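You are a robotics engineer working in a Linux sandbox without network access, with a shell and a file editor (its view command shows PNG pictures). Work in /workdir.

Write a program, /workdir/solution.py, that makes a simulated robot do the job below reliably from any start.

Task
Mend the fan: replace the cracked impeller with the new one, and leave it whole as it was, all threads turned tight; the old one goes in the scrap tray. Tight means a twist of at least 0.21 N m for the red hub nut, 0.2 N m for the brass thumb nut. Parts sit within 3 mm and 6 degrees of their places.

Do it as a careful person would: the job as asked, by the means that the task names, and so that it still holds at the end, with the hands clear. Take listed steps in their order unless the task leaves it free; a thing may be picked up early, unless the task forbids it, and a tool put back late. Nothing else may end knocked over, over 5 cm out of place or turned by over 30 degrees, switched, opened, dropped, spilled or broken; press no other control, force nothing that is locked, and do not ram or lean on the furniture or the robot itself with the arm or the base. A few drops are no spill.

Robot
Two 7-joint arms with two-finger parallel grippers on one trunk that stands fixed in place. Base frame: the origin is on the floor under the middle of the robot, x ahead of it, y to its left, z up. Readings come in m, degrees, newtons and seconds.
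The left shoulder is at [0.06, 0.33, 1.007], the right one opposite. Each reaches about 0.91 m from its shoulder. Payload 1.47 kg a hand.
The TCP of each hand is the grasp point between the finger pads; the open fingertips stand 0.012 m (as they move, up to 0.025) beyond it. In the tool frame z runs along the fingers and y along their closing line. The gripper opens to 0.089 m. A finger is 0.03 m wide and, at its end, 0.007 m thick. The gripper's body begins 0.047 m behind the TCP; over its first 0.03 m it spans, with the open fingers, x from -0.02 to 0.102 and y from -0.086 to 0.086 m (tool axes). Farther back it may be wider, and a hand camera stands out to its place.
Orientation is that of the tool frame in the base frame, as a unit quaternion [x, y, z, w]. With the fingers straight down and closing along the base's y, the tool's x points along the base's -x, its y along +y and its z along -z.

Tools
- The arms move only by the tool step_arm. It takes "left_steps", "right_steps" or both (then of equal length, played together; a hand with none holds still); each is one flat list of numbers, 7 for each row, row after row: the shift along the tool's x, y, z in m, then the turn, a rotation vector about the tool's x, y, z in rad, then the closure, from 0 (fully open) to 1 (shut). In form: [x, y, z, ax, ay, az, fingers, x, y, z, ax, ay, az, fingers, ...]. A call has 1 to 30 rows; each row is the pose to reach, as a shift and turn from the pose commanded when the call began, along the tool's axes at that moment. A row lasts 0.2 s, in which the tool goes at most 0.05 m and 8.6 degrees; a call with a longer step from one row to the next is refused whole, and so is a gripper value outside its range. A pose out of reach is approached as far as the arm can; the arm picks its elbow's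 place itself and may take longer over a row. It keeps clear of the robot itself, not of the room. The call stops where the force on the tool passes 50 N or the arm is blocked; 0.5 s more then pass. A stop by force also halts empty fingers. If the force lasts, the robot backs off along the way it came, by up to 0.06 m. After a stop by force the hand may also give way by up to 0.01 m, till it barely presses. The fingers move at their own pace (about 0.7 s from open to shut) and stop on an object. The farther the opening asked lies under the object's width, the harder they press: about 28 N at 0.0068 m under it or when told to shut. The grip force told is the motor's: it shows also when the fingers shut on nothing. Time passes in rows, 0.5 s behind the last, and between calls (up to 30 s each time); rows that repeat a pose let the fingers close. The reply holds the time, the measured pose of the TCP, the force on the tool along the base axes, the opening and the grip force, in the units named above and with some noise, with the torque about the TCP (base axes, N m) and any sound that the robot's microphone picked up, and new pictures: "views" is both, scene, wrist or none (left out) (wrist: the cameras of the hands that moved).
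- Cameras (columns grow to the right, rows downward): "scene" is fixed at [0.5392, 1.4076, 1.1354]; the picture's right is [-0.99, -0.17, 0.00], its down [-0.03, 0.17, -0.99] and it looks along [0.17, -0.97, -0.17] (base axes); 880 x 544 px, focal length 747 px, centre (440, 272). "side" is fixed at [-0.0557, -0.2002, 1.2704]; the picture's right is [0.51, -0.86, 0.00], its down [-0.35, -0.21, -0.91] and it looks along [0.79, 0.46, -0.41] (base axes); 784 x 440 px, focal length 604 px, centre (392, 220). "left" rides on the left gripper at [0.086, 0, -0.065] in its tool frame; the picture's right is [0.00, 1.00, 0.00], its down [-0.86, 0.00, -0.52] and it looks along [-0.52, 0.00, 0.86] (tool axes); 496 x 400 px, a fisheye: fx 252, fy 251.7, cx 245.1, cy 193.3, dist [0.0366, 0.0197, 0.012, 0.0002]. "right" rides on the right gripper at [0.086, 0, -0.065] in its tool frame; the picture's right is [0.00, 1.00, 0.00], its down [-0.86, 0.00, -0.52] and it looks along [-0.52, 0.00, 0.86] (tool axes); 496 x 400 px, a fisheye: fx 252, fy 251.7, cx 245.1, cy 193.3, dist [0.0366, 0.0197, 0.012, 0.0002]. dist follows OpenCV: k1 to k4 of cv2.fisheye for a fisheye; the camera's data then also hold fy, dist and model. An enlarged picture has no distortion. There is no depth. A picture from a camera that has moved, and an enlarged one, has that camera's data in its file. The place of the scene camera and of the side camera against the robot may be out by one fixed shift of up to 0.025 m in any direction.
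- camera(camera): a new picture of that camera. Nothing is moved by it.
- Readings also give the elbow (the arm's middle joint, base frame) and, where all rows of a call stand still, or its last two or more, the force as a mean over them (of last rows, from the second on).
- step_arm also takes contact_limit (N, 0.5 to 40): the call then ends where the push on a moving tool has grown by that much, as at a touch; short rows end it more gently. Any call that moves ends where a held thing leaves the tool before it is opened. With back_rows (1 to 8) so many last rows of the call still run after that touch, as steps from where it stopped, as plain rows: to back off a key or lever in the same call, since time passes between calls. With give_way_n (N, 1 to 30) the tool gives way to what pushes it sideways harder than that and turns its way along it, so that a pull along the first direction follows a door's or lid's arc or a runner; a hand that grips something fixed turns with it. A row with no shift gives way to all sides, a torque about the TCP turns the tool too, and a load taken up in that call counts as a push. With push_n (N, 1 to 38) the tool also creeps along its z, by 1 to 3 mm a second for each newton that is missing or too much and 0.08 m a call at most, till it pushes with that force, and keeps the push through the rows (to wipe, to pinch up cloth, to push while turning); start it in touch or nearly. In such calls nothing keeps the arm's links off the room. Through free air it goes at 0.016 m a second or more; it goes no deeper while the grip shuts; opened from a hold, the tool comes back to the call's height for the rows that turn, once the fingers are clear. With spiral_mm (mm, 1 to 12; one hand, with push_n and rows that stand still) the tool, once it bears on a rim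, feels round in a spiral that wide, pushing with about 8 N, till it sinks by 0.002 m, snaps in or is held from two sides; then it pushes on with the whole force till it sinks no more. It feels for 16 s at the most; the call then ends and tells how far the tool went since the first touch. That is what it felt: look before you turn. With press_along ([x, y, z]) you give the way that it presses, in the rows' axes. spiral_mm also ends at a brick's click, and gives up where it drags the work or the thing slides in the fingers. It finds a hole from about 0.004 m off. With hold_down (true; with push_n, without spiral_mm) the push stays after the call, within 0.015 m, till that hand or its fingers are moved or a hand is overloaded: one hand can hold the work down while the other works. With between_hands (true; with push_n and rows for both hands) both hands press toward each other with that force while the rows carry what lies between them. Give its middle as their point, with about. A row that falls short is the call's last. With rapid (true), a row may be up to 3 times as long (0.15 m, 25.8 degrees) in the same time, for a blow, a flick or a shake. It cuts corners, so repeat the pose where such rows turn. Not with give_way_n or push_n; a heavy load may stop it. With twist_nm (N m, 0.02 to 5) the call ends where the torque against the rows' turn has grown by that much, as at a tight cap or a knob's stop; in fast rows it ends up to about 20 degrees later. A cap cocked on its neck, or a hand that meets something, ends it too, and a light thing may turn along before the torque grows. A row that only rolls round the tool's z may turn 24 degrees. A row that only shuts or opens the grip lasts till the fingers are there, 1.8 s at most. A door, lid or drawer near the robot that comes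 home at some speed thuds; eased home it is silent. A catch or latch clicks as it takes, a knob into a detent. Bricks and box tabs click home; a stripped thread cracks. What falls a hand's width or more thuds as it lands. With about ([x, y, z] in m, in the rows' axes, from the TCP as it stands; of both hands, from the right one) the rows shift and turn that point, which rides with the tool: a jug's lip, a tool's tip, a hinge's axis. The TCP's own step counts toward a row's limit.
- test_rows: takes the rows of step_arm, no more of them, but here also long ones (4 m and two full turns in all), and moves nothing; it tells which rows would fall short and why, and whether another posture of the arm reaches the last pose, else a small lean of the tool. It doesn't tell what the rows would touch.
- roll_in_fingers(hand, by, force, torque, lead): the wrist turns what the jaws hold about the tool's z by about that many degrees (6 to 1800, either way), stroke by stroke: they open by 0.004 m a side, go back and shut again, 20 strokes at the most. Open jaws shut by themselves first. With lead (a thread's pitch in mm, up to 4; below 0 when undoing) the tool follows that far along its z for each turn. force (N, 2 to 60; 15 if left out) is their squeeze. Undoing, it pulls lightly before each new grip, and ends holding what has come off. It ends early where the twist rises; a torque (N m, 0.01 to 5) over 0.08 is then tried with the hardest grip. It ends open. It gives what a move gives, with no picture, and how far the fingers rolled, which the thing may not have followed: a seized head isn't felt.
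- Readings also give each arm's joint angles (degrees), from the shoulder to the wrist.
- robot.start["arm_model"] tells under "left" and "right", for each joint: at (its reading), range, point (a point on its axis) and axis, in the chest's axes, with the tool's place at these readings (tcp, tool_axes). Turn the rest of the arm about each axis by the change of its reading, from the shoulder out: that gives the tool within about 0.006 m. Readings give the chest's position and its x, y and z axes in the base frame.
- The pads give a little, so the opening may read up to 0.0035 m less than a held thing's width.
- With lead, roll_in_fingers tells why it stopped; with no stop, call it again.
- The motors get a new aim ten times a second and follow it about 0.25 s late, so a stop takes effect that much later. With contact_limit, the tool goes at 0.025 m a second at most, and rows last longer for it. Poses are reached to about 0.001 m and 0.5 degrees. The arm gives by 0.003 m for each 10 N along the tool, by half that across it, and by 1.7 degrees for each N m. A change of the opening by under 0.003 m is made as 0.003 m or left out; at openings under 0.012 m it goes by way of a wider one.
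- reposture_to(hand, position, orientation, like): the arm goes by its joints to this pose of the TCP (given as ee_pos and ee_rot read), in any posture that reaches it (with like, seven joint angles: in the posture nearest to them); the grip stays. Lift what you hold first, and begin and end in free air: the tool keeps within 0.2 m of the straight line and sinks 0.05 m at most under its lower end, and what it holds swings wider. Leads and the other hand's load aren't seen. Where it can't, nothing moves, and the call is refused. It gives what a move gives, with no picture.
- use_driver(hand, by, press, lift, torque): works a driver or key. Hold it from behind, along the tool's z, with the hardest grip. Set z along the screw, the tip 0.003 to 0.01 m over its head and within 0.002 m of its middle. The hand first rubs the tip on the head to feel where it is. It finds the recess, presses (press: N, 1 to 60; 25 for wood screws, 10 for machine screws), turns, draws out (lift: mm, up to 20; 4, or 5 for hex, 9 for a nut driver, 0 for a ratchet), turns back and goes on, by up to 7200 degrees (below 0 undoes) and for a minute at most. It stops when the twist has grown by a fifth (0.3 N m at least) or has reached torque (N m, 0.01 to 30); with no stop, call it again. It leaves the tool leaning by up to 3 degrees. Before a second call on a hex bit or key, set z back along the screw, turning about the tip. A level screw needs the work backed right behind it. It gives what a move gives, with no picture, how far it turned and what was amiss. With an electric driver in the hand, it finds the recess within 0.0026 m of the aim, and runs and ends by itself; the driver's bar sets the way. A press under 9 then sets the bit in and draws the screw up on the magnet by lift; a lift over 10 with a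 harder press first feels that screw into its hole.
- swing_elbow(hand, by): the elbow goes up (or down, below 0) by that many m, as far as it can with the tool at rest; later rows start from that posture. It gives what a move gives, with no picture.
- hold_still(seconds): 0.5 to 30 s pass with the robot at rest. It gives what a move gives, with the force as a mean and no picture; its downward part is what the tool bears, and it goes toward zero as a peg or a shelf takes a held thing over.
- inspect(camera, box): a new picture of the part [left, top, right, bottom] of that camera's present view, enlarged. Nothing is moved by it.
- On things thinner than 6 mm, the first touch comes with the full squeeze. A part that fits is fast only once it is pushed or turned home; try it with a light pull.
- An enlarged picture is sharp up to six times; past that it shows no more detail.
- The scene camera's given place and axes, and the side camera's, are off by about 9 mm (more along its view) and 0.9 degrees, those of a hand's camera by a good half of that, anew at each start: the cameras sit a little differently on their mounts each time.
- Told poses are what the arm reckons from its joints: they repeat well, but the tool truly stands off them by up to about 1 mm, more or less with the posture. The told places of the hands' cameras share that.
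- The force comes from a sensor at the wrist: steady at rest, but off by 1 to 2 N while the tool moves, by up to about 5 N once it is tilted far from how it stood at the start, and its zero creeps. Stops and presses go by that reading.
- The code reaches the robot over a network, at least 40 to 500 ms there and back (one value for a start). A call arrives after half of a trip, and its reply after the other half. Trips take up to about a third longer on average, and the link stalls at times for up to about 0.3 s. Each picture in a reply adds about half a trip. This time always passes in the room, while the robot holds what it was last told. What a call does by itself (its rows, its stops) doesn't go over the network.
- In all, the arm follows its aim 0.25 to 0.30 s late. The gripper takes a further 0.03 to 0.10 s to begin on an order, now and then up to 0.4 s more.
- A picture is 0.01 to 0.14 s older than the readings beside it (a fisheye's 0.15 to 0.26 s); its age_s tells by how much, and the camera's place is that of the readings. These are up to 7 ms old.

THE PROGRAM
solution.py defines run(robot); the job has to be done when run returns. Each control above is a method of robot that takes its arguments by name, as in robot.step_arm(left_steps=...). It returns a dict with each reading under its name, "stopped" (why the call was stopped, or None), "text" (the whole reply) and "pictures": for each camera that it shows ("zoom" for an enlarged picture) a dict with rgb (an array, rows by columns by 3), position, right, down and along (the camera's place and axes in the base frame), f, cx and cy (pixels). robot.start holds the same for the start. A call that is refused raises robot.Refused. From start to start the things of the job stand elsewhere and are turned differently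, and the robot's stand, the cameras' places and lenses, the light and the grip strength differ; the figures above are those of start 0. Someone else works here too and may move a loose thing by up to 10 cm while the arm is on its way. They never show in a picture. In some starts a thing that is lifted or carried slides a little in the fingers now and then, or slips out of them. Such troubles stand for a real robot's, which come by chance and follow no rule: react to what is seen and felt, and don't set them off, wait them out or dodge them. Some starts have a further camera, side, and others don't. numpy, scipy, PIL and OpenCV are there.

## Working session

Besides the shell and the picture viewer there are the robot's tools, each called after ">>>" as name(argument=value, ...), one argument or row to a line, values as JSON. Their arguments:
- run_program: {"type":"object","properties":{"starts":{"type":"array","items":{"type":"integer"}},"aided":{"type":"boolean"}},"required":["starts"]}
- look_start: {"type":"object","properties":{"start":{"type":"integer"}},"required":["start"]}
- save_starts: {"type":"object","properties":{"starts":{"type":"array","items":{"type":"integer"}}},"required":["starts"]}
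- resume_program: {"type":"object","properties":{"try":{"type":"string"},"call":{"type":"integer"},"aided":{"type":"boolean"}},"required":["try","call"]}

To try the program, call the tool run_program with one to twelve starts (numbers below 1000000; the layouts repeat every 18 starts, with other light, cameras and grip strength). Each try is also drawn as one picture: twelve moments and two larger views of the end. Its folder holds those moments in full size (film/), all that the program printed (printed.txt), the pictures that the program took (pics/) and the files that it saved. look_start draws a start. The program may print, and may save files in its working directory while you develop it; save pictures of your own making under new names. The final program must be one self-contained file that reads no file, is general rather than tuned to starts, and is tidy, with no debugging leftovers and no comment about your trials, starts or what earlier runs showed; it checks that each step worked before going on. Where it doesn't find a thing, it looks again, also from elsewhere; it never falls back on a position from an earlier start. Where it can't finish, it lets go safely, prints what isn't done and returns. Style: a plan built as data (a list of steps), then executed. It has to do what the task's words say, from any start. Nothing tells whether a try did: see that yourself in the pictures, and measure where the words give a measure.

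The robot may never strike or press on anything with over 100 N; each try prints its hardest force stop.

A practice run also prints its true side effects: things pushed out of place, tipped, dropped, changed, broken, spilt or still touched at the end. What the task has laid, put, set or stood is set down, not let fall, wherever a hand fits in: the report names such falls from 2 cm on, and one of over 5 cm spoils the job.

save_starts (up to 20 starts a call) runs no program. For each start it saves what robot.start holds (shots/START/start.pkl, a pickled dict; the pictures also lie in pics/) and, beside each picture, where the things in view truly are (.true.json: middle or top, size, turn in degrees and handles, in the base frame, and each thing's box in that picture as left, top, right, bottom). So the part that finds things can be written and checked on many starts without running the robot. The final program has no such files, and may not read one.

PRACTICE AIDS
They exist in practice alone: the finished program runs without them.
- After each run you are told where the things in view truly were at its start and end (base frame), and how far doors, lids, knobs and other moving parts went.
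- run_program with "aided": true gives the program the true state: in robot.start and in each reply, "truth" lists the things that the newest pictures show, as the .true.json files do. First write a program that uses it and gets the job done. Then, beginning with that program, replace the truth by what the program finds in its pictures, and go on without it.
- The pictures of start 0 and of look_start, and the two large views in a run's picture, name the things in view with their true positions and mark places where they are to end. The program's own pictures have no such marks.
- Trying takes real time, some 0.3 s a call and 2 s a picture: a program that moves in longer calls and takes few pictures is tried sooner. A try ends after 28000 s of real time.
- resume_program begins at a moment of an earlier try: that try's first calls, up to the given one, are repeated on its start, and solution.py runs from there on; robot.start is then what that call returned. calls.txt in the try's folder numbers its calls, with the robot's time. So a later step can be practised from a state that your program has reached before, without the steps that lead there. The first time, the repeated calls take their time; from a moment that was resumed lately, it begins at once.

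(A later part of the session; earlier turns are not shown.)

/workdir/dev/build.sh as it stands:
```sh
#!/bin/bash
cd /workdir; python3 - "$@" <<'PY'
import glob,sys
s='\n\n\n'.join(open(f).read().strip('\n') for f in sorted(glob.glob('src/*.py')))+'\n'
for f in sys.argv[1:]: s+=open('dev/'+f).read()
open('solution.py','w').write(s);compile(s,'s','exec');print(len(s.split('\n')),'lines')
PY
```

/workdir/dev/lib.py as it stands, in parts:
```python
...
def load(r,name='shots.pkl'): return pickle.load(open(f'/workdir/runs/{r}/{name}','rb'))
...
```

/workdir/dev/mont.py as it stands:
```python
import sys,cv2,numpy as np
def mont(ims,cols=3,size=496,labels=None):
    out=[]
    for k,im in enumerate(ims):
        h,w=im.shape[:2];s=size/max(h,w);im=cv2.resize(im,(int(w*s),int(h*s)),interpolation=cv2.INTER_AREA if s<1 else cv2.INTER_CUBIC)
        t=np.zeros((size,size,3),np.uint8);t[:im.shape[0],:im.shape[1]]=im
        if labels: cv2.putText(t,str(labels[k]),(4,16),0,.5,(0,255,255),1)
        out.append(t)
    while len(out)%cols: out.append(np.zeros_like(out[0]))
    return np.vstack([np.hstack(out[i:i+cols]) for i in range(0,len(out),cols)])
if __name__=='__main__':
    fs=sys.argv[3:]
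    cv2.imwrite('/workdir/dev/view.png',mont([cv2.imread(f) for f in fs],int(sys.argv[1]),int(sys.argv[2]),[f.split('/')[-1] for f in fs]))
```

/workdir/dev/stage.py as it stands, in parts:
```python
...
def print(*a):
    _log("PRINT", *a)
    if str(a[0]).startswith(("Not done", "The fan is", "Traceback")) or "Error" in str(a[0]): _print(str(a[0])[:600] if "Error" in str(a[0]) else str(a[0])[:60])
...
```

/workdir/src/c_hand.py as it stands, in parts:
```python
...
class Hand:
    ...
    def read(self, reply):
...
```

View /workdir/runs/033_start1010/film.png

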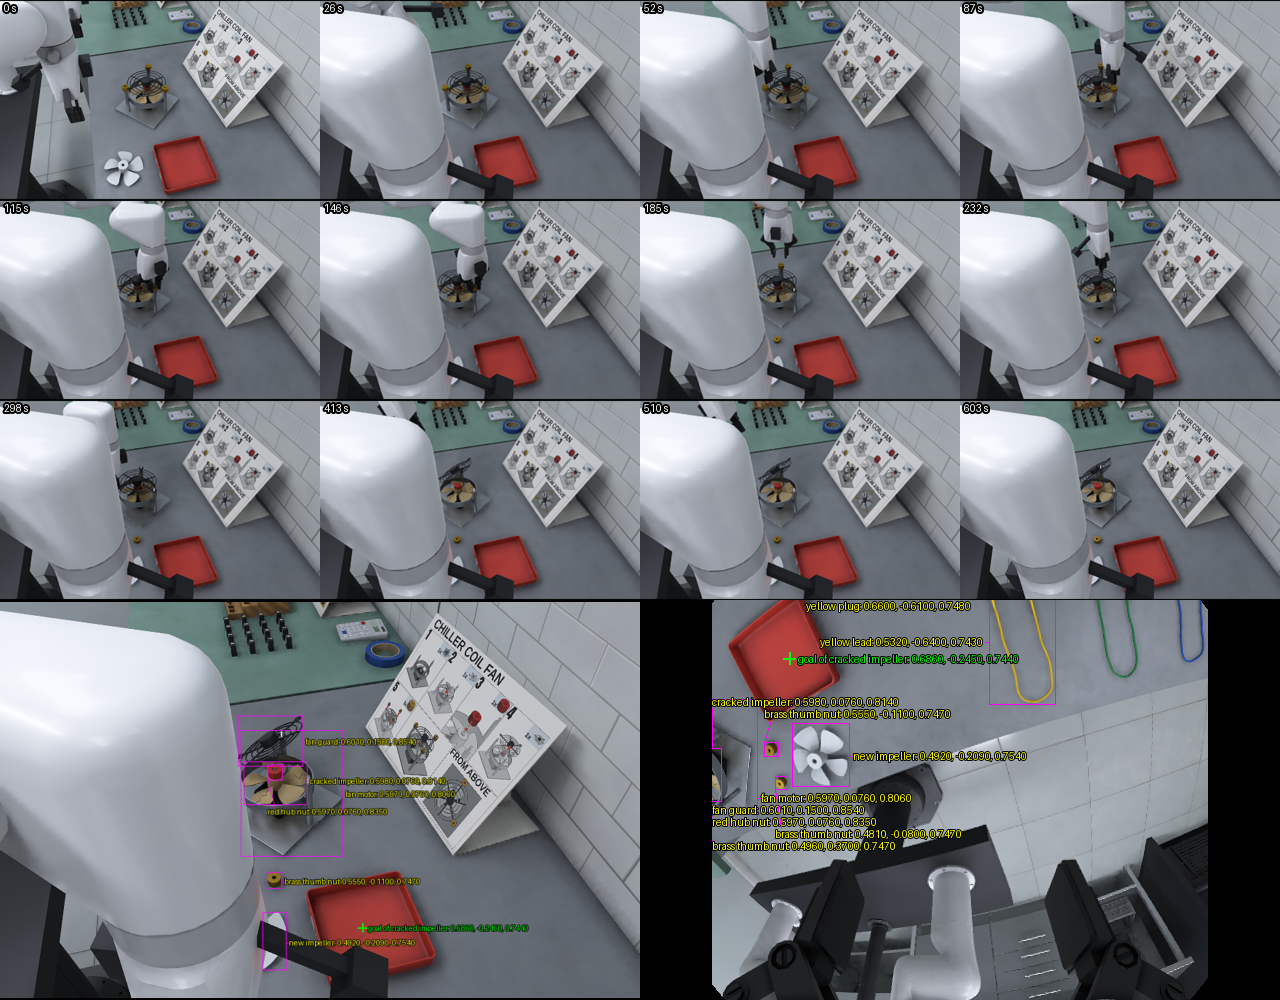

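```bash
cd /workdir; ls runs/033_start1010 runs/033_start1010/film; ls runs/033_start1010/pics | wc -l; grep -n "" runs/033_start1010/calls.txt | sed -n 165,240p | cut -c1-220
```

```text
runs/033_start1010:
calls.txt
film
film.png
pics
printed.txt
solution.py

runs/033_start1010/film:
00_0s.png
01_26s.png
02_52s.png
03_87s.png
04_115s.png
05_146s.png
06_185s.png
07_232s.png
08_298s.png
09_413s.png
10_510s.png
11_603s.png
270
165:165 362.2 s step_arm
166:166 362.3 s inspect
167:167 364.2 s step_arm
168:168 367.5 s step_arm
169:169 369.2 s step_arm
170:170 370.3 s step_arm
171:171 372.2 s step_arm
172:172 374.6 s step_arm
173:173 374.8 s inspect
174:174 377.0 s step_arm
175:175 378.1 s step_arm
176:176 378.2 s inspect
177:177 379.3 s step_arm
178:178 381.4 s step_arm
179:179 382.7 s step_arm
180:180 384.5 s step_arm
181:181 387.8 s step_arm
182:182 389.3 s step_arm
183:183 390.2 s step_arm
184:184 391.2 s step_arm
185:185 392.3 s step_arm
186:186 393.9 s step_arm
187:187 394.0 s inspect
188:188 395.9 s step_arm
189:189 396.0 s camera
190:190 397.6 s step_arm
191:191 397.7 s camera
192:192 399.9 s step_arm
193:193 400.0 s camera
194:194 401.9 s step_arm
195:195 402.0 s camera
196:196 403.1 s step_arm
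197:197 404.2 s step_arm
198:198 405.3 s step_arm
199:199 406.9 s step_arm
200:200 407.1 s inspect
201:201 408.9 s step_arm
202:202 409.1 s camera
203:203 410.7 s step_arm
204:204 410.8 s camera
205:205 413.1 s step_arm
206:206 413.2 s camera
207:207 415.2 s step_arm
208:208 415.3 s camera
209:209 417.1 s step_arm
210:210 417.2 s inspect
211:211 419.1 s step_arm
212:212 419.2 s camera
213:213 420.8 s step_arm
214:214 420.9 s camera
215:215 423.3 s step_arm
216:216 423.4 s camera
217:217 426.2 s step_arm
218:218 426.3 s camera
219:219 427.3 s step_arm
220:220 429.2 s step_arm
221:221 430.2 s step_arm
222:222 431.9 s step_arm
223:223 432.0 s inspect
224:224 433.9 s step_arm
225:225 434.2 s camera
226:226 435.8 s step_arm
227:227 435.9 s camera
228:228 438.3 s step_arm
229:229 438.4 s camera
230:230 440.3 s step_arm
231:231 440.4 s camera
232:232 441.4 s step_arm
233:233 442.5 s step_arm
234:234 443.6 s step_arm
235:235 445.2 s step_arm
236:236 445.3 s inspect
237:237 447.2 s step_arm
238:238 447.4 s camera
239:239 448.9 s step_arm
240:240 449.1 s camera
```

```bash
cd /workdir && cat src/b_vision.py
```

```text
# ------------------------------------------------------------------------------------------------------ seeing

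class View:
    """A picture together with the place and axes of the camera that took it."""

    def __init__(self, picture, origin, axes, gains):
        self.picture, self.origin, self.axes = picture, origin, axes
        self.rgb = (picture["rgb"] * gains).astype(np.float32)

    def pixels(self, points):
        return project(self.picture, (points - self.origin) @ self.axes)

    def colours(self, points):
        """The colours at a two-dimensional array of points, and which of them are in view."""
        uv = np.clip(self.pixels(points), -9, 9999).astype(np.float32)
        rows, columns = self.rgb.shape[:2]
        seen = (uv[..., 0] > 1) & (uv[..., 0] < columns - 2) & (uv[..., 1] > 1) & (uv[..., 1] < rows - 2)
        return cv2.remap(self.rgb, uv[..., 0], uv[..., 1], cv2.INTER_CUBIC, borderMode=cv2.BORDER_REPLICATE), seen

    def along(self, point, z):
        """Where the line of sight through a point meets a height."""
        return self.origin + (point - self.origin) * (z - self.origin[2]) / (point[2] - self.origin[2])


def project(lens, local):
    """The pixels of points that are given in the camera's axes."""
    x, y, z = np.moveaxis(local, -1, 0)
    if lens.get("model") == "fisheye":
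        off = np.hypot(x, y) + 1e-12
        angle = np.minimum(np.arctan2(off, z), 1.5)
        scale = angle * np.polyval([*lens["dist"][::-1], 1], angle ** 2) / off
    else:
        scale = 1 / np.maximum(z, 1e-6)
    return np.stack([lens["cx"] + lens["f"] * x * scale, lens["cy"] + lens.get("fy", lens["f"]) * y * scale], -1)


def plane_grid(centre, half, cell, frame=np.eye(3)):
    steps = np.arange(-round(half / cell), round(half / cell) + 1) * cell
    return centre + steps[:, None, None] * frame[:, 0] + steps[None, :, None] * frame[:, 1]


def polar_grid(radius, cell):
    steps = np.arange(-int(radius / cell) - 2, int(radius / cell) + 3) * cell
    field = steps[:, None] + 1j * steps[None, :]
    return np.abs(field), np.angle(field)


def correlate(image, kernel):
    if np.iscomplexobj(kernel):
        return correlate(image, kernel.real) + 1j * correlate(image, kernel.imag)
    return cv2.filter2D(image.astype(np.float32), -1, kernel.astype(np.float32), borderType=cv2.BORDER_CONSTANT)


def best_cell(scores):
    return np.unravel_index(np.argmax(scores), scores.shape)


def rises(view, guess, spread):
    """Heights over and under a guess, so close together that a thing has the right size at one of them."""
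    steps = int(np.ceil(spread / (0.025 * (view.origin[2] - guess[2]))))
    return np.linspace(-spread, spread, 2 * steps + 1)


def pattern_matches(view, part, guess, reach, spread=0.0, cell=0.002):
    """The places within reach of a guess that look most like the top of a part, each with a score and a phase."""
    kind, found = part.kind, []
    window, pattern = kind.pattern(*polar_grid(kind.radius + 0.02, cell))
    weights = window / window.sum()
    pattern = pattern - np.sum(pattern * weights)
    for rise in rises(view, guess, spread):
        grid = plane_grid(guess + (rise - kind.depth) * UP, reach + kind.radius + 0.02, cell)
        colours, seen = view.colours(grid)
        paint = part.paint(colours)
        variance = np.maximum(correlate(paint ** 2, weights) - correlate(paint, weights) ** 2, 0) + 0.03 ** 2
        match = correlate(paint, pattern * weights) / np.sqrt(variance * np.sum(np.abs(pattern) ** 2 * weights))
        scores = np.abs(match) if np.iscomplexobj(match) else match
        scores = scores * (correlate(seen, weights) > 0.7) * (apart(grid, guess) <= reach)
        peaks = np.argwhere((scores == maximum_filter(scores, int(0.03 / cell))) & (scores > 0.2))
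        found += [(scores[i, j], grid[i, j] + kind.depth * UP, np.angle(match[i, j], deg=True)) for i, j in peaks]
    return sorted(found, key=lambda entry: -entry[0])


def ring_scores(colours, seen, radii, cell):
    """For each cell, how well edges run along circles round it: 1 at best, 0 by chance."""
    smooth = cv2.GaussianBlur(np.sqrt(np.maximum(colours, 0)), (0, 0), 1.0)
    gx, gy = np.gradient(smooth, axis=(0, 1))
    xx, yy, xy = (gx * gx).sum(-1), (gy * gy).sum(-1), (gx * gy).sum(-1)
    energy = xx + yy
    weight = seen / (energy + 3 * np.median(energy[seen]) + 1e-4) if seen.any() else seen * 0.0
    r, angle = polar_grid(max(radii) + 2 * cell, cell)
    rings = [np.exp(-0.5 * ((r - radius) / (0.7 * cell)) ** 2) for radius in radii]
    kernel = sum(ring / ring.sum() for ring in rings) / len(rings)
    return (correlate((xx - yy) * weight, kernel * np.cos(2 * angle))
            + correlate(2 * xy * weight, kernel * np.sin(2 * angle)))


def search_rings(view, guess, radii, reach, spread=0.0, frame=np.eye(3)):
    """The best score and middle for circles within reach of a guess, up to a spread higher or lower."""
    cell = max(min(max(radii) / 45, min(radii) / 12), 0.00015, reach / 150)
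    found = []
    for rise in rises(view, guess, spread):
        centre = view.along(guess, guess[2] + rise)
        near = reach + np.linalg.norm(centre - guess - rise * UP)
        grid = plane_grid(centre, near + max(radii) + 4 * cell, cell, frame)
        scores = ring_scores(*view.colours(grid), radii, cell) * (np.linalg.norm(grid - centre, axis=-1) <= near)
        found.append((float(scores.max()), grid[best_cell(scores)]))
    return max(found, key=lambda entry: entry[0])


def ring_edges(view, centre, radius, frame, window):
    """Points of the sharpest edge near a circle, one for each of many directions, and their weights."""
    outward = heading(np.arange(360)) @ frame.T
    step = 0.00004
    offsets = np.arange(-round(window / step) - 6, round(window / step) + 7) * step
    colours, seen = view.colours(centre + outward[:, None] * (radius + offsets)[None, :, None])
    colours = np.sqrt(np.maximum(colours, 0)).reshape(72, 5, -1, 3).mean(1)
    slope = np.linalg.norm(gaussian_filter1d(colours, 2.0, axis=1, order=1), axis=-1)[:, 5:-5]
    offsets = offsets[5:-5]
    peaks = (slope[:, 1:-1] >= slope[:, :-2]) & (slope[:, 1:-1] > slope[:, 2:])
    rating = peaks * np.sqrt(slope[:, 1:-1]) * np.exp(-0.5 * (offsets[1:-1] / (0.6 * window)) ** 2)
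    rows, best = np.arange(72), rating.argmax(1) + 1
    before, top, after = slope[rows, best - 1], slope[rows, best], slope[rows, best + 1]
    found = offsets[best] + step * 0.5 * (before - after) / np.minimum(before - 2 * top + after, -1e-9)
    good = (rating.max(1) > 0) & (top > 0.015) & seen.reshape(72, -1).all(1)
    return (centre + outward[2::5] * (radius + found)[:, None])[good], np.minimum(top[good] / 0.1, 1)


def fit_rings(view, centre, radii, frame=np.eye(3), hinge=None):
    """Fit circles of known size to their edges: the share of edge found, their middle and their frame.

    With a hinge (a unit vector) their plane may also turn about that direction. A chamfer shows two edges, so the
    fit begins at several distances.
    """
    return max((refine_rings(view, centre + (centre - view.origin) * farther, radii, frame, hinge)
                for farther in (0.0, 0.03, -0.03)), key=lambda entry: entry[0])


def refine_rings(view, centre, radii, frame, hinge):
    share = 0.0
    for window in (0.0006, 0.0004, 0.00025):
        edges = [ring_edges(view, centre, radius, frame, window) for radius in radii]
        sights = np.vstack([points for points, _ in edges]) - view.origin
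        weights = np.concatenate([weight for _, weight in edges])
        wanted = np.concatenate([np.full(len(points), radius) for (points, _), radius in zip(edges, radii)])
        if len(sights) < 20:
            return 0.0, centre, frame

        def pose(x):
            return centre + x[:3] / 1000, frame if hinge is None else turned(5 * x[3], hinge) @ frame

        def misses(x):
            middle, axes = pose(x)
            hits = view.origin + sights * ((middle - view.origin) @ axes[:, 2] / (sights @ axes[:, 2]))[:, None]
            return (np.linalg.norm(hits - middle, axis=1) - wanted) * 1000

        best = least_squares(lambda x: np.r_[misses(x) * weights, 0.01 * x], np.zeros(4), loss="cauchy",
                             f_scale=window * 250).x
        share = np.sum(np.abs(misses(best)) < 0.09) / (72 * len(radii))
        centre, frame = pose(best)
    return share, centre, frame


def fit_guard(view, top, frame):
    """Fit the guard to its dark wires: the share of wire found, its top and its frame (x toward an eyelet)."""
    round_about, spokes = np.arange(5.0, 360, 10), np.arange(0.0, 360, 60)
    stations = (0.038, 0.042, 0.052, 0.056, 0.065, 0.069)
    points = np.vstack([r * heading(round_about) for r in WIRE_RINGS] + [r * heading(spokes) for r in stations])
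    runs = np.vstack([heading(round_about + 90)] * len(WIRE_RINGS) + [heading(spokes)] * len(stations))
    points = points - GUARD.depth * UP
    offsets = np.arange(-45, 46) * 0.0002
    share = 0.0
    for window in (0.005, 0.003, 0.002, 0.001):
        places = top + points @ frame.T
        across = np.cross(runs @ frame.T, places - view.origin)
        across /= np.linalg.norm(across, axis=1)[:, None]
        colours, seen = view.colours(places[:, None] + across[:, None] * offsets[None, :, None])
        light = np.log(np.maximum(colours.max(-1), 10))
        beside = np.minimum(np.roll(light, 14, 1), np.roll(light, -14, 1))
        within = np.maximum(np.roll(light, 5, 1), np.roll(light, -5, 1))
        contrast = gaussian_filter1d(np.clip(beside - within, 0, 0.6), 3, axis=1) * (np.abs(offsets) <= window)
        good = (contrast.max(1) > 0.12) & seen.all(1)
        found = places + across * offsets[contrast.argmax(1)][:, None]

        def pose(x):
            return top + x[:3] / 1000, Rotation.from_rotvec(x[3:] / 60).as_matrix() @ frame

        def misses(x):
            middle, axes = pose(x)
            return np.sum((middle + points @ axes.T - found) * across, axis=1)[good] * 1000

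        best = least_squares(lambda x: np.r_[misses(x), 0.03 * x], np.zeros(6), loss="cauchy", f_scale=window * 250).x
        share = np.sum(np.abs(misses(best)) < 0.5) / len(points)
        top, frame = pose(best)
    return share, top, frame


def triangle_spin(view, centre, marks):
    """The turn, from 0 to 120 degrees, at which three marks lie evenly on the posts' circle."""
    cell, scores = 0.0005, np.zeros(360)
    for radii, z in marks:
        grid = plane_grid(at_height(centre, z), 0.102, cell)
        near = maximum_filter(ring_scores(*view.colours(grid), radii, cell), 7)
        cells = np.round(len(grid) // 2 + heading(np.arange(360)) * POST_CIRCLE / cell).astype(int)
        scores = np.maximum(scores, near[cells[:, 0], cells[:, 1]])
    return float(np.argmax(gaussian_filter1d(scores.reshape(3, 120).sum(0), 1.5, mode="wrap")))


def outline(view, part, guess, reach):
    """The box round a part's paint near a guess: its middle, its sides and the bearing of the short one; or None."""
    grid = plane_grid(guess, reach + part.kind.radius, 0.0005)
    colours, seen = view.colours(grid)
    patches, count = label(cv2.morphologyEx(np.uint8(seen & (part.paint(colours) > 0.3)), cv2.MORPH_CLOSE,
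                                            np.ones((7, 7))))
    points = [grid[patches == number] for number in range(1, count + 1) if np.sum(patches == number) > 600]
    if not points:
        return None
    nearest = min(points, key=lambda patch: apart(patch.mean(0), guess))
    middle, sides, angle = cv2.minAreaRect(np.float32(nearest[:, :2]))
    return at_height(middle, guess[2]), np.sort(sides), angle + 90 * (sides[0] > sides[1])


def match_tray(view, guess, reach):
    """The share of the tray that is seen and its middle, from the square that holds most red and least bench."""
    cell = 0.002
    grid = plane_grid(at_height(guess, TRAY_RIM), reach + TRAY_SIDE, cell)
    colours, seen = view.colours(grid)
    red = RED(colours)
    hidden = np.maximum(TAN(colours), colours.max(-1) < 45)
    evidence = (red - (1 - red) * (1 - hidden)) * seen
    r, angle = polar_grid(TRAY_SIDE * 0.75, cell)
    found = []
    for turn in np.radians(np.arange(0, 90, 3)):
        square = r * np.maximum(np.abs(np.cos(angle - turn)), np.abs(np.sin(angle - turn))) < TRAY_SIDE / 2
        scores = correlate(evidence, square / square.sum()) * (apart(grid, guess) <= reach)
        found.append((float(scores.max()), grid[best_cell(scores)]))
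    return max(found, key=lambda entry: entry[0])


def bare_bench(views, fan, foremost):
    """A grid of places on the bench, and which of them some view shows bare. Its front edge lies before an x."""
    cell = 0.0025
    grid = plane_grid(np.array([0.55, 0.15, BENCH]), 0.55, cell)
    samples = [view.colours(grid) for view in views]
    shades = np.array([cv2.GaussianBlur(np.log(np.maximum(colours, 5)), (0, 0), 1.3) for colours, _ in samples])
    near = np.array([seen & (apart(grid, view.origin) < 0.4) for view, (_, seen) in zip(views, samples)])
    round_fan = (np.abs(apart(grid, fan) - 0.19) < 0.04) & (grid[..., 0] > foremost)
    unusual = shades - np.median(shades[near & round_fan], axis=0)
    brightness = unusual.mean(-1)
    forward, sideways = (np.linalg.norm(slope, axis=-1) for slope in np.gradient(shades, axis=(1, 2)))
    bare = (near & (np.abs(brightness) < 0.45) & (np.ptp(unusual, axis=-1) < 0.13)
            & (np.hypot(forward, sideways) < 0.04)).any(0)

    ahead = near & np.array([np.abs(grid[..., 1] - view.origin[1]) < 0.11 for view in views])
    edge = np.sum(np.minimum(forward, 0.03) * ahead, axis=(0, 2)) / np.maximum(ahead.sum((0, 2)), 1)
    lines = grid[(edge > 0.016) & (grid[:, 0, 0] < foremost), 0, 0]
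    patches, _ = label(bare & (grid[..., 0] > (lines.max() if len(lines) else foremost)))
    beside_fan = np.bincount(patches[round_fan], minlength=patches.max() + 1) > 0.05 * round_fan.sum()
    return grid[::2, ::2], (beside_fan[patches] & (patches > 0))[::2, ::2]
```

```bash
cd /workdir && ls runs/033_start1010/pics | sed -n 95,135p | tr '\n' ' '; cat dev/pic.py; cat dev/mkres.py; cat dev/stage.py; cat dev/dbg.py
```

```text
203_zoom.json 203_zoom.png 211_zoom.json 211_zoom.png 214_zoom.json 214_zoom.png 226_zoom.json 226_zoom.png 228_left.json 228_left.png 230_left.json 230_left.png 232_left.json 232_left.png 234_left.json 234_left.png 239_zoom.json 239_zoom.png 241_left.json 241_left.png 243_left.json 243_left.png 246_left.json 246_left.png 248_left.json 248_left.png 250_zoom.json 250_zoom.png 252_left.json 252_left.png 254_left.json 254_left.png 256_left.json 256_left.png 258_left.json 258_left.png 263_zoom.json 263_zoom.png 265_left.json 265_left.png 268_left.json """pic.py RUN cols size call call ...  -> dev/view.png with the pictures taken at these calls"""
import sys,glob,cv2,numpy as np
sys.path.insert(0,'/workdir/dev')
from mont import mont
def table(run):
    calls=[int(l.split()[0]) for l in open(f'/workdir/runs/{run}/calls.txt') if l.split()[-1] in('inspect','camera')]
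    pics=[p for p in sorted(glob.glob(f'/workdir/runs/{run}/pics/*.png'),key=lambda p:int(p.split('/')[-1].split('_')[0])) if not p.split('/')[-1].startswith('000')]
    return dict(zip(calls[::-1],pics[::-1]))
if __name__=='__main__':
    T=table(sys.argv[1]);ims=[]
    for c in sys.argv[4:]:
        im=cv2.imread(T[int(c)]);cv2.putText(im,c,(5,25),0,.9,(0,255,0),2);ims.append(im)
    cv2.imwrite('/workdir/dev/view.png',mont(ims,int(sys.argv[2]),int(sys.argv[3])))
"""mkres.py RUN CALL [extra.py]: solution.py that restores the job's state of a logged try at the step that holds CALL"""
import sys,pickle,base64,zlib,subprocess
run,call=sys.argv[1],int(sys.argv[2])
S=[]
with open(f'/workdir/runs/{run}/states.pkl','rb') as f:
    while True:
        try: S.append(pickle.load(f))
        except EOFError: break
s=[x for x in S if x[0]<=call][-1];print('state at',s[0],s[1])
st=pickle.load(open(f'/workdir/shots/{int(run.split("start")[1])%18}/start.pkl','rb'))
blob=base64.b64encode(zlib.compress(pickle.dumps((s,st['arm_model'])))).decode()
code=f'''
import base64 as _b64, zlib as _zl
_STATE,_MODEL=_pk.loads(_zl.decompress(_b64.b64decode("{blob}")))
def _restore(robot):
    robot.start["arm_model"]=_MODEL
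    job=Job(robot);s=_STATE
    vars(job).update(s[2])
    for k,(m,t,sp,spot) in s[3].items(): p=job.parts[k];p.mounted,p.top,p.spin,p.spot=m,t,sp,spot
    for h,x in zip((job.left,job.right),s[4]): h.correction,h.calibrated,h.gains=x[:3]
    return job,PLAN.index(s[1])
def _finish(job,robot,first,last=None):
    for step in PLAN[first:last]:
        if not carry_out(job,step,(Trouble,robot.Refused)): print("Not done",step);return
    print("done")
def _main(robot):
    job,k=_restore(robot);_finish(job,robot,k)
'''
if len(sys.argv)>3: code+=open(sys.argv[3]).read()
code+='''
def run(robot):
    try: _main(_Spy(robot))
    except Exception: print(_tb.format_exc()[-900:])
'''
open('/workdir/dev/_res.py','w').write(code)
subprocess.run(['/workdir/dev/build.sh','dbg.py','_res.py'])

# ---- staged drops: the fingers open at a random moment of a carry
_RNG = np.random.default_rng()
_HAZARD = dict(rate=1 / 45.0, only=None)      # per second of holding
_play = Hand.play
def _staged(self, rows, **feel):
    load = self.load
    if load and not _S.get("sliding") and "push_n" not in feel and np.abs(np.array(rows)[:, :3]).max() > 0.005:
        rate = _HAZARD["rate"] * (1.0 if self.tcp[2] > 0.83 or np.array(rows)[-1, 2] < -0.06 else 0.25)
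        if _RNG.random() < rate * (0.2 * len(rows) + 0.7):
            k = int(_RNG.integers(len(rows)))
            rows = [list(r) for r in rows[:k + 2]]
            self.opening = load.part.kind.width + 0.008
            for r in rows[max(k - 1, 0):]: r[6] = self.row()[6]
            if len(rows) == 1: rows = rows * 2
            _play(self, rows)
            self.load, self.opening = None, 0.0
            _play(self, [self.row()] * 6)
            self.load = load
            T = {}
            for cam in ("scene", self.side):
                for t in self.robot.camera(camera=cam).get("truth") or []:
                    if "foot_top_z" in t: T[(t["name"], *t["centre"])] = t
            key = dict(guard="fan guard").get(load.part.name, "thumb nut" if "thumb" in load.part.name else load.part.name)
            fan = [t for t in T.values() if t["name"] == "fan motor"]
            _log("STAGED", load.part.name, "from", self.load_top().round(3), "fan", fan and fan[0]["centre"][:2],
                 [(t["centre"][:2], t["foot_top_z"], t["tilt"]) for t in T.values() if key in t["name"]])
            return _play(self, [self.row()])
    return _play(self, rows, **feel)
Hand.play = _staged
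_slide = Job.slide_fan
def _sl(self, *a):
    _S["sliding"] = True
    try: return _slide(self, *a)
    finally: _S["sliding"] = False
Job.slide_fan = _sl
def print(*a):
    _log("PRINT", *a)
    if str(a[0]).startswith(("Not done", "The fan is", "Traceback")) or "Error" in str(a[0]): _print(str(a[0])[:600] if "Error" in str(a[0]) else str(a[0])[:60])
ATTEMPTS = 3

# ---- development logging
import traceback as _tb, pickle as _pk
np.set_printoptions(precision=4, suppress=True, linewidth=220)
_S = dict(t=0.0, n=0, truth=None, pic=0)
_print = print
def _log(*a):
    with open("log.txt", "a") as f: _print("%4d %6.1f" % (_S["n"], _S["t"]), *a, file=f)
class _Spy:
    def __init__(s, r): s._r = r; s.start = r.start; s.Refused = r.Refused
    def __getattr__(s, name):
        def call(**kw):
            try: r = getattr(s._r, name)(**kw)
            except s._r.Refused as e:
                _log("REFUSED", name, e); raise
            _S["n"] += 1; _S["t"] = r.get("time", _S["t"])
            if r.get("truth"): _S["truth"] = r["truth"]
            if name == "reposture_to": _log("reposture", kw["hand"], r[kw["hand"] + "_joint angles"], r["stopped"])
            if name == "step_arm":
                h = "left" if "left_steps" in kw else "right"
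                R = Rotation.from_quat(r[h + "_ee_rot"]).as_matrix()
                extra = [l[:160] for l in r["text"].split("\n") if not l.startswith(("left_", "right_", "chest", "time", "left joints", "right joints", "stopped in"))]
                _log("   ", h[0], len(kw[h + "_steps"]) // 7, np.array(r[h + "_ee_pos"]), "yaw %.1f lean %.1f" % (bearing(R[:, 1]) + 90, np.degrees(np.arcsin(R[2, 0]))), "J", r[h + "_joint angles"][2], r[h + "_joint angles"][-1],
                     "w", r[h + "_width"], "F", r[h + "_force"], "Tz", r[h + "_wrist_torque"][2], {k: v for k, v in kw.items() if k not in ("views", h + "_steps", "press_along")} or "", (r["stopped"] or "")[:75], extra or "")
            return r
        return call
def _near(p):
    T = [t for t in _S["truth"] or [] if "centre" in t and "foot_top_z" in t and t["name"] != "fan motor"]
    if not T or p is None: return ""
    t = min(T, key=lambda t: np.linalg.norm(np.r_[t["centre"][:2], t["foot_top_z"][1]] - p))
    return "| %s %s top %s yaw %s tilt %s" % (t["name"], t["centre"][:2], t["foot_top_z"][1], t["yaw"], t["tilt"])
def _wrap(cls, name, say):
    f = getattr(cls, name)
    def g(self, *a, **k):
        r = f(self, *a, **k); _log(name, *say(self, r, *a)); return r
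    setattr(cls, name, g)
_wrap(Job, "examine", lambda s, r, h, p, g, *a: (p.name, r, "guess", g, "->", p.top, "spin %.1f" % p.spin, _near(p.top)))
_wrap(Job, "sight_mark", lambda s, r, m, p, *a: (m, p, "->", r))
_wrap(Job, "settle_fan", lambda s, r, *a: (s.fan, s.spin))
_wrap(Job, "find_tray", lambda s, r, *a: (s.tray, _near(s.tray)))
_wrap(Job, "allot_spot", lambda s, r, p: (p.name, p.spot))
_wrap(Hand, "calibrate", lambda s, r, *a: (s.correction * 1000,))
_wrap(Hand, "check_load", lambda s, r: (r, s.load.offset, "lean %.1f spin %.1f" % (s.load.lean, s.load.spin), s.load_top(), _near(s.load_top())))
_wrap(Hand, "lower", lambda s, r, *a: ("%.4f" % r,))
_wrap(Hand, "feel_in", lambda s, r, *a: ("%.4f" % r,))
for _n in ("search_rings", "fit_rings", "fit_guard", "match_tray"):
    def _mk(f, n):
        def g(*a, **k):
            r = f(*a, **k); _log("      ", n, "%.2f" % r[0], r[1]); return r
        return g
    globals()[_n] = _mk(globals()[_n], _n)
_carry, _run, _init = carry_out, run, Trouble.__init__
def _tinit(s, *a): _init(s, *a); _log("TROUBLE", *a)
Trouble.__init__ = _tinit
def carry_out(job, step, troubles):
    _log("STEP", step)
    with open("states.pkl", "ab") as f:
        _pk.dump((_S["n"], step, {k: v for k, v in vars(job).items() if k in ("fan", "tray", "grid", "bare", "spin", "blade_spin", "fan_known", "drawn", "swung")},
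                  {p.name: (p.mounted, p.top, p.spin, p.spot) for p in job.parts.values()}, [(h.correction, h.calibrated, h.gains, h.opening) for h in (job.left, job.right)]), f)
    return _carry(job, step, troubles)
def run(robot):
    try: _run(_Spy(robot))
    except Exception: _log(_tb.format_exc()); _print(_tb.format_exc()[-200:])
```

View /workdir/runs/033_start1010/film/11_603s.png

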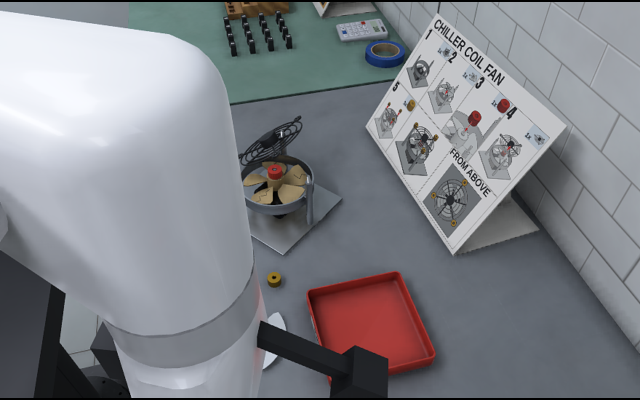

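```bash
cd /workdir && python3 dev/pic.py 033_start1010 3 440 176 187 189 191 193 195 && cat runs/033_start1010/pics/$(ls runs/033_start1010/pics | grep json | sed -n 45p)
```

```text
{"position": [0.59, 0.0205, 1.0037], "right": [-0.5025, -0.8646, 0.0025], "down": [-0.7376, 0.4301, 0.5206], "along": [-0.4512, 0.2598, -0.8538], "f": 1530.3, "cx": 198.2, "cy": 192.9, "age_s": 0.186}
```

View /workdir/dev/view.png

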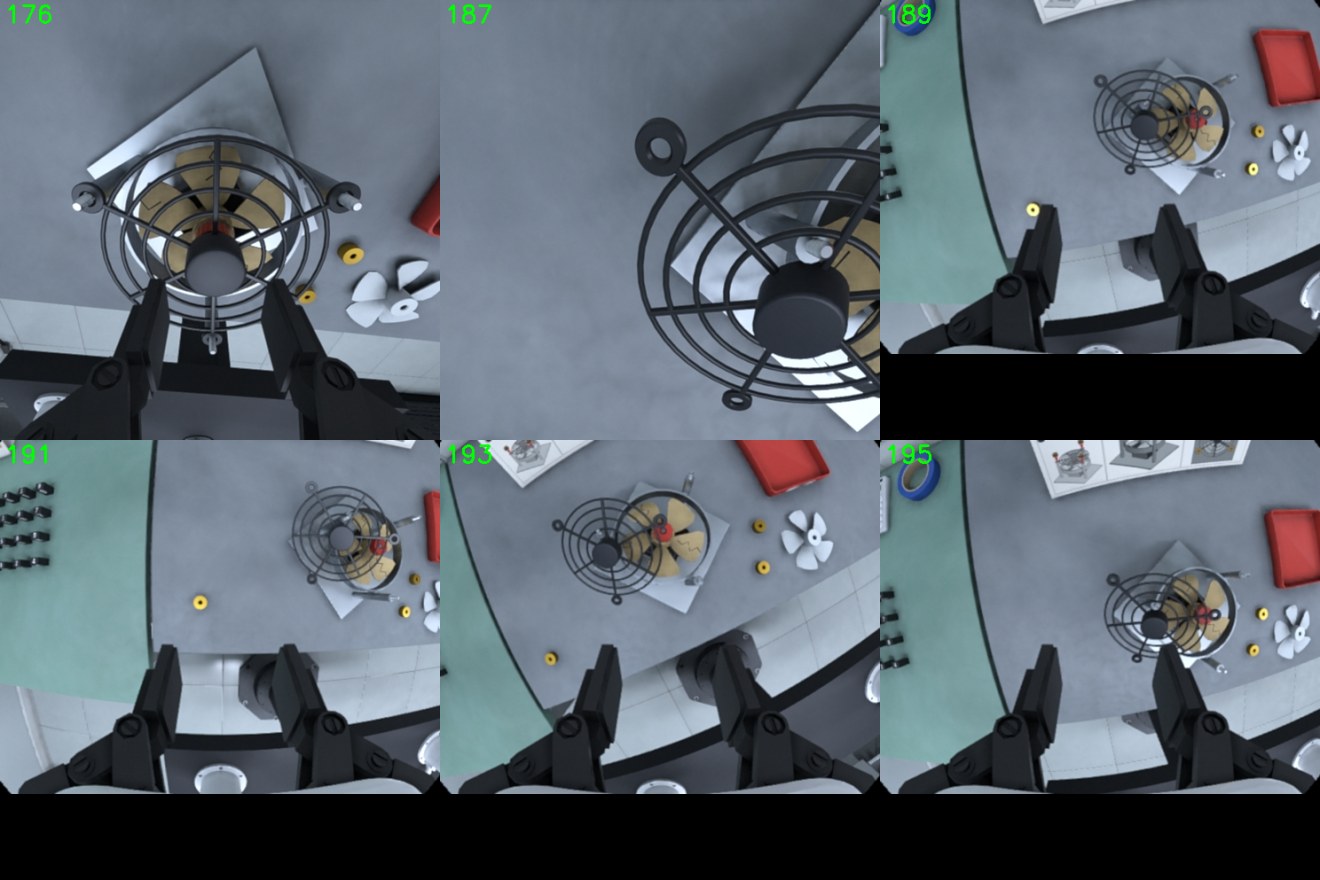

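```bash
cd /workdir && cat dev/drops.py; ls runs | cut -d_ -f1 | uniq -c | tr '\n' ' '; for d in runs/*; do [ -f $d/log.txt ] || continue; grep -q STAGED $d/log.txt && continue; n=$(grep -c "TROUBLE.*slipped" $d/log.txt); [ $n -gt 0 ] && echo $d $n; done | tr '\n' ';'
```

```text
import sys,glob,re,numpy as np
for d in sorted(glob.glob(f'/workdir/runs/{sys.argv[1]}_start*')):
    out=[];last=None;step=''
    for l in open(d+'/log.txt'):
        w=l.split()
        if 'STEP' in l: step=l.split("'")[1]
        if 'STAGED' in l:
            m=re.search(r'STAGED (.*) from \[(.*?)\] fan (\[.*?\]) (.*)',l);p=np.array(m[2].split(),float);fan=eval(m[3]);T=eval(m[4])
            t=min(T,key=lambda t:np.hypot(*(p[:2]-t[0]))) if T else None
            r=lambda q:'%.3f'%np.hypot(*(np.array(q[:2])-fan)) if fan else '?'
            out.append('\n  %s %s %s r%s z%.3f -> '%(w[0],step,m[1][:7],r(p),p[2])+('r%s z%s tilt%s moved %.3f'%(r(t[0]),t[1],t[2],np.hypot(*(p[:2]-t[0]))) if t else 'unseen'));last=None
            staged=True
        elif 'TROUBLE' in l or 'REFUSED' in l:
            s=' '.join(w[3:])[:60]
            if 'slipped' in s and out and last is None: last=s;continue
            if s!=last: out.append(' | %s %s'%(w[0],s))
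            last=s
    print(d[-11:],''.join(out)[:1500])
      1 002       1 003       1 004       3 005       4 006       1 007       3 008       1 009      12 010       1 011       2 012       8 013       2 014       4 015       9 016      12 017       1 018       1 019       1 020       1 021       1 022       1 023       1 024       1 025      12 026       1 027      12 028      12 029       1 030       1 031       1 032      12 033 runs/016_start8 1;runs/017_start10 3;runs/026_start10 2;runs/026_start20 1;runs/026_start34 2;runs/026_start46 2;
```

```bash
cd /workdir && python3 - <<'E'
import glob
for d in ['016_start8','017_start10','026_start10','026_start20','026_start34','026_start46']:
    L=open(f'runs/{d}/log.txt').read().split('\n');step=''
    for i,l in enumerate(L):
        if 'STEP' in l: step=l.split('STEP')[1]
        if 'TROUBLE' in l and 'slipped' in l:
            mv=[x for x in L[max(0,i-30):i] if ' l ' in x[:22] or ' r ' in x[:22]]
            g=[k for k,x in enumerate(mv) if "'contact_limit': 4" in x]
            print(d,step,l[:12])
            for x in mv[(g[-1] if g else -3):]: print('     ',x[:60].strip(), x[x.find(' w '):][:9])
E
python3 dev/drops.py 028 | cut -c1-200 | head -70
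```

```text
016_start8  ('unscrew', 'second thumb nut')  110  226.1 
      109  224.3     l 6 [0.4635 0.1142 0.8966] yaw 112.3 lean -0  w 0.0244
      110  226.1     l 13 [0.4639 0.1135 0.923 ] yaw 112.3 lean -  w 0.0 F 
017_start10  ('set_aside', 'second thumb nut')  114  231.9 
      109  219.2     l 6 [0.5464 0.2413 0.8965] yaw 134.6 lean -0  w 0.0249
      110  222.4     l 13 [0.5462 0.2414 0.9407] yaw 134.6 lean -  w 0.0249
      111  228.4     l 27 [0.4234 0.0242 0.9385] yaw -67.6 lean -  w 0.0249
      112  229.9     l 4 [ 0.4103 -0.0002  0.9401] yaw -89.8 lean  w 0.0249
      114  231.9     l 5 [0.4095 0.0001 0.8066] yaw 269.7 lean -0  w 0.0 F 
017_start10  ('put_on', 'guard')  355  670.0 
      354  668.7     l 6 [0.4808 0.4337 0.7744] yaw 10.2 lean -0.  w 0.0372
      355  670.0     l 13 [0.4809 0.4347 0.7899] yaw 10.2 lean -0  w 0.0 F 
017_start10  ('put_on', 'first thumb nut')  402  730.2 
      401  727.9     l 6 [0.3756 0.2898 0.7703] yaw 50.1 lean 0.3  w 0.0249
      402  730.2     l 13 [0.3765 0.2905 0.8037] yaw 50.1 lean -0  w 0.0 F 
026_start10  ('put_on', 'new impeller')  272  534.2 
      270  529.6     l 6 [ 0.3982 -0.1415  0.7843] yaw -49.9 lean  w 0.0336
      271  532.8     l 13 [ 0.3985 -0.1421  0.8285] yaw -49.9 lea  w 0.0336
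      272  534.2     l 4 [ 0.3983 -0.142   0.9403] yaw -49.9 lean  w 0.0055
026_start10  ('put_on', 'third thumb nut')  541 1019.9 
      539 1015.3     l 6 [0.3655 0.051  0.7707] yaw 250.0 lean 0.  w 0.0249
      540 1018.5     l 13 [0.3658 0.0503 0.8153] yaw 250.0 lean 0  w 0.0249
      541 1019.9     l 5 [0.3651 0.0503 0.9333] yaw 250.0 lean 0.  w 0.0 F 
026_start20  ('put_on', 'second thumb nut')  469  900.0 
      466  893.1     l 6 [0.4898 0.3657 0.7706] yaw 0.0 lean 0.0  w 0.0249
      467  896.3     l 13 [0.4899 0.366  0.8153] yaw 0.0 lean 0.0  w 0.0249
      468  898.0     l 5 [0.4895 0.365  0.9407] yaw -0.0 lean -0.  w 0.0249
      469  900.0     l 8 [0.6078 0.1897 0.9396] yaw -14.1 lean 0.  w 0.0 F 
026_start34  ('unscrew', 'second thumb nut')  128  258.0 
      127  255.8     l 6 [0.5553 0.1369 0.8977] yaw 118.2 lean 0.  w 0.0248
      128  258.0     l 12 [0.5554 0.1371 0.934 ] yaw 118.2 lean -  w 0.0 F 
026_start34  ('put_on', 'hub nut')  324  644.2 
      321  637.9     l 6 [0.4203 0.1096 0.7705] yaw 200.3 lean 0.  w 0.0277
      322  641.2     l 13 [0.4197 0.1091 0.8156] yaw 200.3 lean 0  w 0.0277
      323  642.8     l 5 [0.4185 0.109  0.9409] yaw 200.3 lean 0.  w 0.0277
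      324  644.2     l 19 [0.4573 0.1027 0.9401] yaw 226.7 lean 0  w 0.0 F 
026_start46  ('set_aside', 'second thumb nut')  116  239.9 
      111  227.2     l 6 [0.5475 0.2414 0.8972] yaw 131.9 lean 0.  w 0.0248
      112  230.3     l 12 [0.5479 0.2411 0.9408] yaw 131.8 lean 0  w 0.0248
      113  236.3     l 27 [0.4231 0.0237 0.9399] yaw -68.0 lean 0  w 0.0248
      114  237.8     l 4 [0.4099 0.0001 0.9401] yaw -89.7 lean 0.  w 0.0248
      116  239.9     l 5 [0.4098 0.0008 0.8068] yaw 269.7 lean 0.  w 0.0 F 
026_start46  ('put_on', 'third thumb nut')  496  949.0 
      495  947.3     l 6 [0.3597 0.0542 0.7709] yaw 249.9 lean 0.  w 0.0244
      496  949.0     l 12 [0.3606 0.0543 0.7949] yaw 249.9 lean 0  w 0.0 F 
028_start36 
028_start38 
028_start39 
028_start41 
028_start42 
028_start44 
028_start45 
028_start47 
028_start49 
028_start50 
028_start51 
028_start53 
```

```bash
cd /workdir && python3 dev/drops.py 029 | cut -c1-230; python3 - <<'E'
import json,glob
f=glob.glob('/workdir/shots/0/pics/*left*.true.json')[0]
print(json.dumps(json.load(open(f)))[:1500])
E
```

```text
029_start36 
  121 set_aside second  r0.157 z0.929 -> r0.170 z[0.74, 0.755] tilt0 moved 0.014
  388 put_on guard r0.001 z0.876 -> r0.008 z[0.856, 0.876] tilt0 moved 0.008
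  457 put_on second  r0.083 z0.928 -> r0.091 z[0.746, 0.761] tilt0 moved 0.027 | 514 the second thumb nut is not to be found
029_start38 
  321 put_on new imp r? z0.928 -> unseen | 345 the fingers met something at the new impeller
029_start39 
029_start41 
  171 set_aside guard r0.000 z0.894 -> r0.009 z[0.856, 0.876] tilt0 moved 0.009 | 296 the hub nut is no longer where it was
  328 put_on hub nut r0.000 z0.849 -> r0.000 z[0.835, 0.85] tilt0 moved 0.000
  379 put_on guard r0.255 z0.807 -> r0.263 z[0.74, 0.76] tilt0 moved 0.009
  414 put_on guard r0.000 z0.881 -> r0.010 z[0.856, 0.876] tilt0 moved 0.010 | 417 the guard does not go on
  473 put_on first t r0.193 z0.928 -> r0.223 z[0.74, 0.755] tilt180 moved 0.032
029_start42 
  120 set_aside second  r0.199 z0.795 -> r0.191 z[0.74, 0.755] tilt0 moved 0.008
  400 put_on first t r0.084 z0.886 -> r0.084 z[0.866, 0.881] tilt0 moved 0.000 | 403 the first thumb nut does not go on
029_start44 
  175 set_aside guard r0.280 z0.800 -> r0.285 z[0.74, 0.76] tilt0 moved 0.009
029_start45 
  159 set_aside third t r0.193 z0.784 -> r0.190 z[0.74, 0.755] tilt0 moved 0.010
  181 set_aside third t r0.190 z0.792 -> r0.191 z[0.74, 0.755] tilt0 moved 0.002
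  314 put_on new imp r0.001 z0.877 -> r0.000 z[0.8, 0.828] tilt0 moved 0.001 | 357 the hub nut is no longer where it was
  445 put_on guard r0.000 z0.872 -> r0.009 z[0.856, 0.876] tilt0 moved 0.009
029_start47 
029_start49  | 164 the third thumb nut slipped out of the fingers
  311 scrap cracked r0.208 z0.810 -> r0.210 z[0.74, 0.768] tilt0 moved 0.002
  343 scrap cracked r0.367 z0.801 -> r0.369 z[0.744, 0.772] tilt0 moved 0.003
  486 put_on guard r0.002 z0.873 -> r0.009 z[0.856, 0.876] tilt0 moved 0.007
  609 put_on third t r0.194 z0.928 -> r0.179 z[0.739, 0.766] tilt90 moved 0.034
029_start50 
  170 set_aside guard r0.000 z0.903 -> r0.009 z[0.856, 0.876] tilt0 moved 0.009
  227 unscrew hub nut r0.001 z0.884 -> r0.000 z[0.835, 0.85] tilt0 moved 0.001
  288 scrap cracked r0.403 z1.047 -> r0.242 z[0.727, 0.787] tilt169 moved 0.195 | 322 the cracked impeller is not to be found | 386 the cracked impeller is no longer where it was
029_start51 
  118 set_aside second  r0.194 z0.795 -> r0.150 z[0.74, 0.755] tilt180 moved 0.117
  238 unscrew hub nut r0.001 z0.892 -> r0.000 z[0.835, 0.85] tilt0 moved 0.001
  371 put_on new imp r0.001 z0.879 -> r0.001 z[0.8, 0.828] tilt0 moved 0.001
  395 put_on new imp r0.001 z0.876 -> r0.000 z[0.8, 0.828] tilt0 moved 0.001
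  428 put_on new imp r0.002 z0.842 -> r0.000 z[0.8, 0.828] tilt0 moved 0.002
029_start53 
  117 set_aside second  r0.201 z0.927 -> r0.199 z[0.74, 0.755] tilt180 moved 0.065 | 307 the hub nut is no longer where it was
  409 put_on first t r? z0.928 -> unseen
{"time_s": 0.0, "things": [{"name": "fan motor", "centre": [0.667, 0.301, 0.806], "size": [0.19, 0.19, 0.132], "yaw": -47.0, "tilt": 0, "foot_top_z": [0.74, 0.872], "box": [189, 201, 311, 306]}, {"name": "new impeller", "centre": [0.599, 0.026, 0.754], "size": [0.126, 0.126, 0.028], "yaw": -100.0, "tilt": 0, "foot_top_z": [0.74, 0.768], "box": [98, 200, 151, 251]}, {"name": "fan guard", "centre": [0.673, 0.307, 0.866], "size": [0.163, 0.168, 0.02], "yaw": -47.0, "tilt": 0, "foot_top_z": [0.856, 0.876], "box": [205, 260, 293, 314]}, {"name": "red hub nut", "centre": [0.667, 0.301, 0.835], "size": [0.028, 0.028, 0.015], "yaw": -47.0, "tilt": 0, "foot_top_z": [0.828, 0.843], "box": [245, 279, 259, 287]}, {"name": "brass thumb nut", "centre": [0.729, 0.358, 0.867], "size": [0.025, 0.025, 0.015], "yaw": -47.0, "tilt": 0, "foot_top_z": [0.86, 0.875], "box": [273, 308, 286, 320]}, {"name": "brass thumb nut", "centre": [0.587, 0.326, 0.867], "size": [0.025, 0.025, 0.015], "yaw": -47.0, "tilt": 0, "foot_top_z": [0.86, 0.875], "box": [261, 260, 276, 277]}, {"name": "brass thumb nut", "centre": [0.685, 0.219, 0.867], "size": [0.025, 0.025, 0.015], "yaw": -47.0, "tilt": 0, "foot_top_z": [0.86, 0.875], "box": [201, 295, 216, 309]}, {"name": "cracked impeller", "centre": [0.667, 0.301, 0.814], "size": [0.126, 0.126, 0.028], "yaw": -47.0, "tilt": 0, "foot_top_z": [0.8, 0.828], "box": [220, 251, 284, 292]}, {"name": "scrap", "top": [0.786, -0.045, 0.744], "size": [0.164, 0.164], "yaw": -90.0
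```

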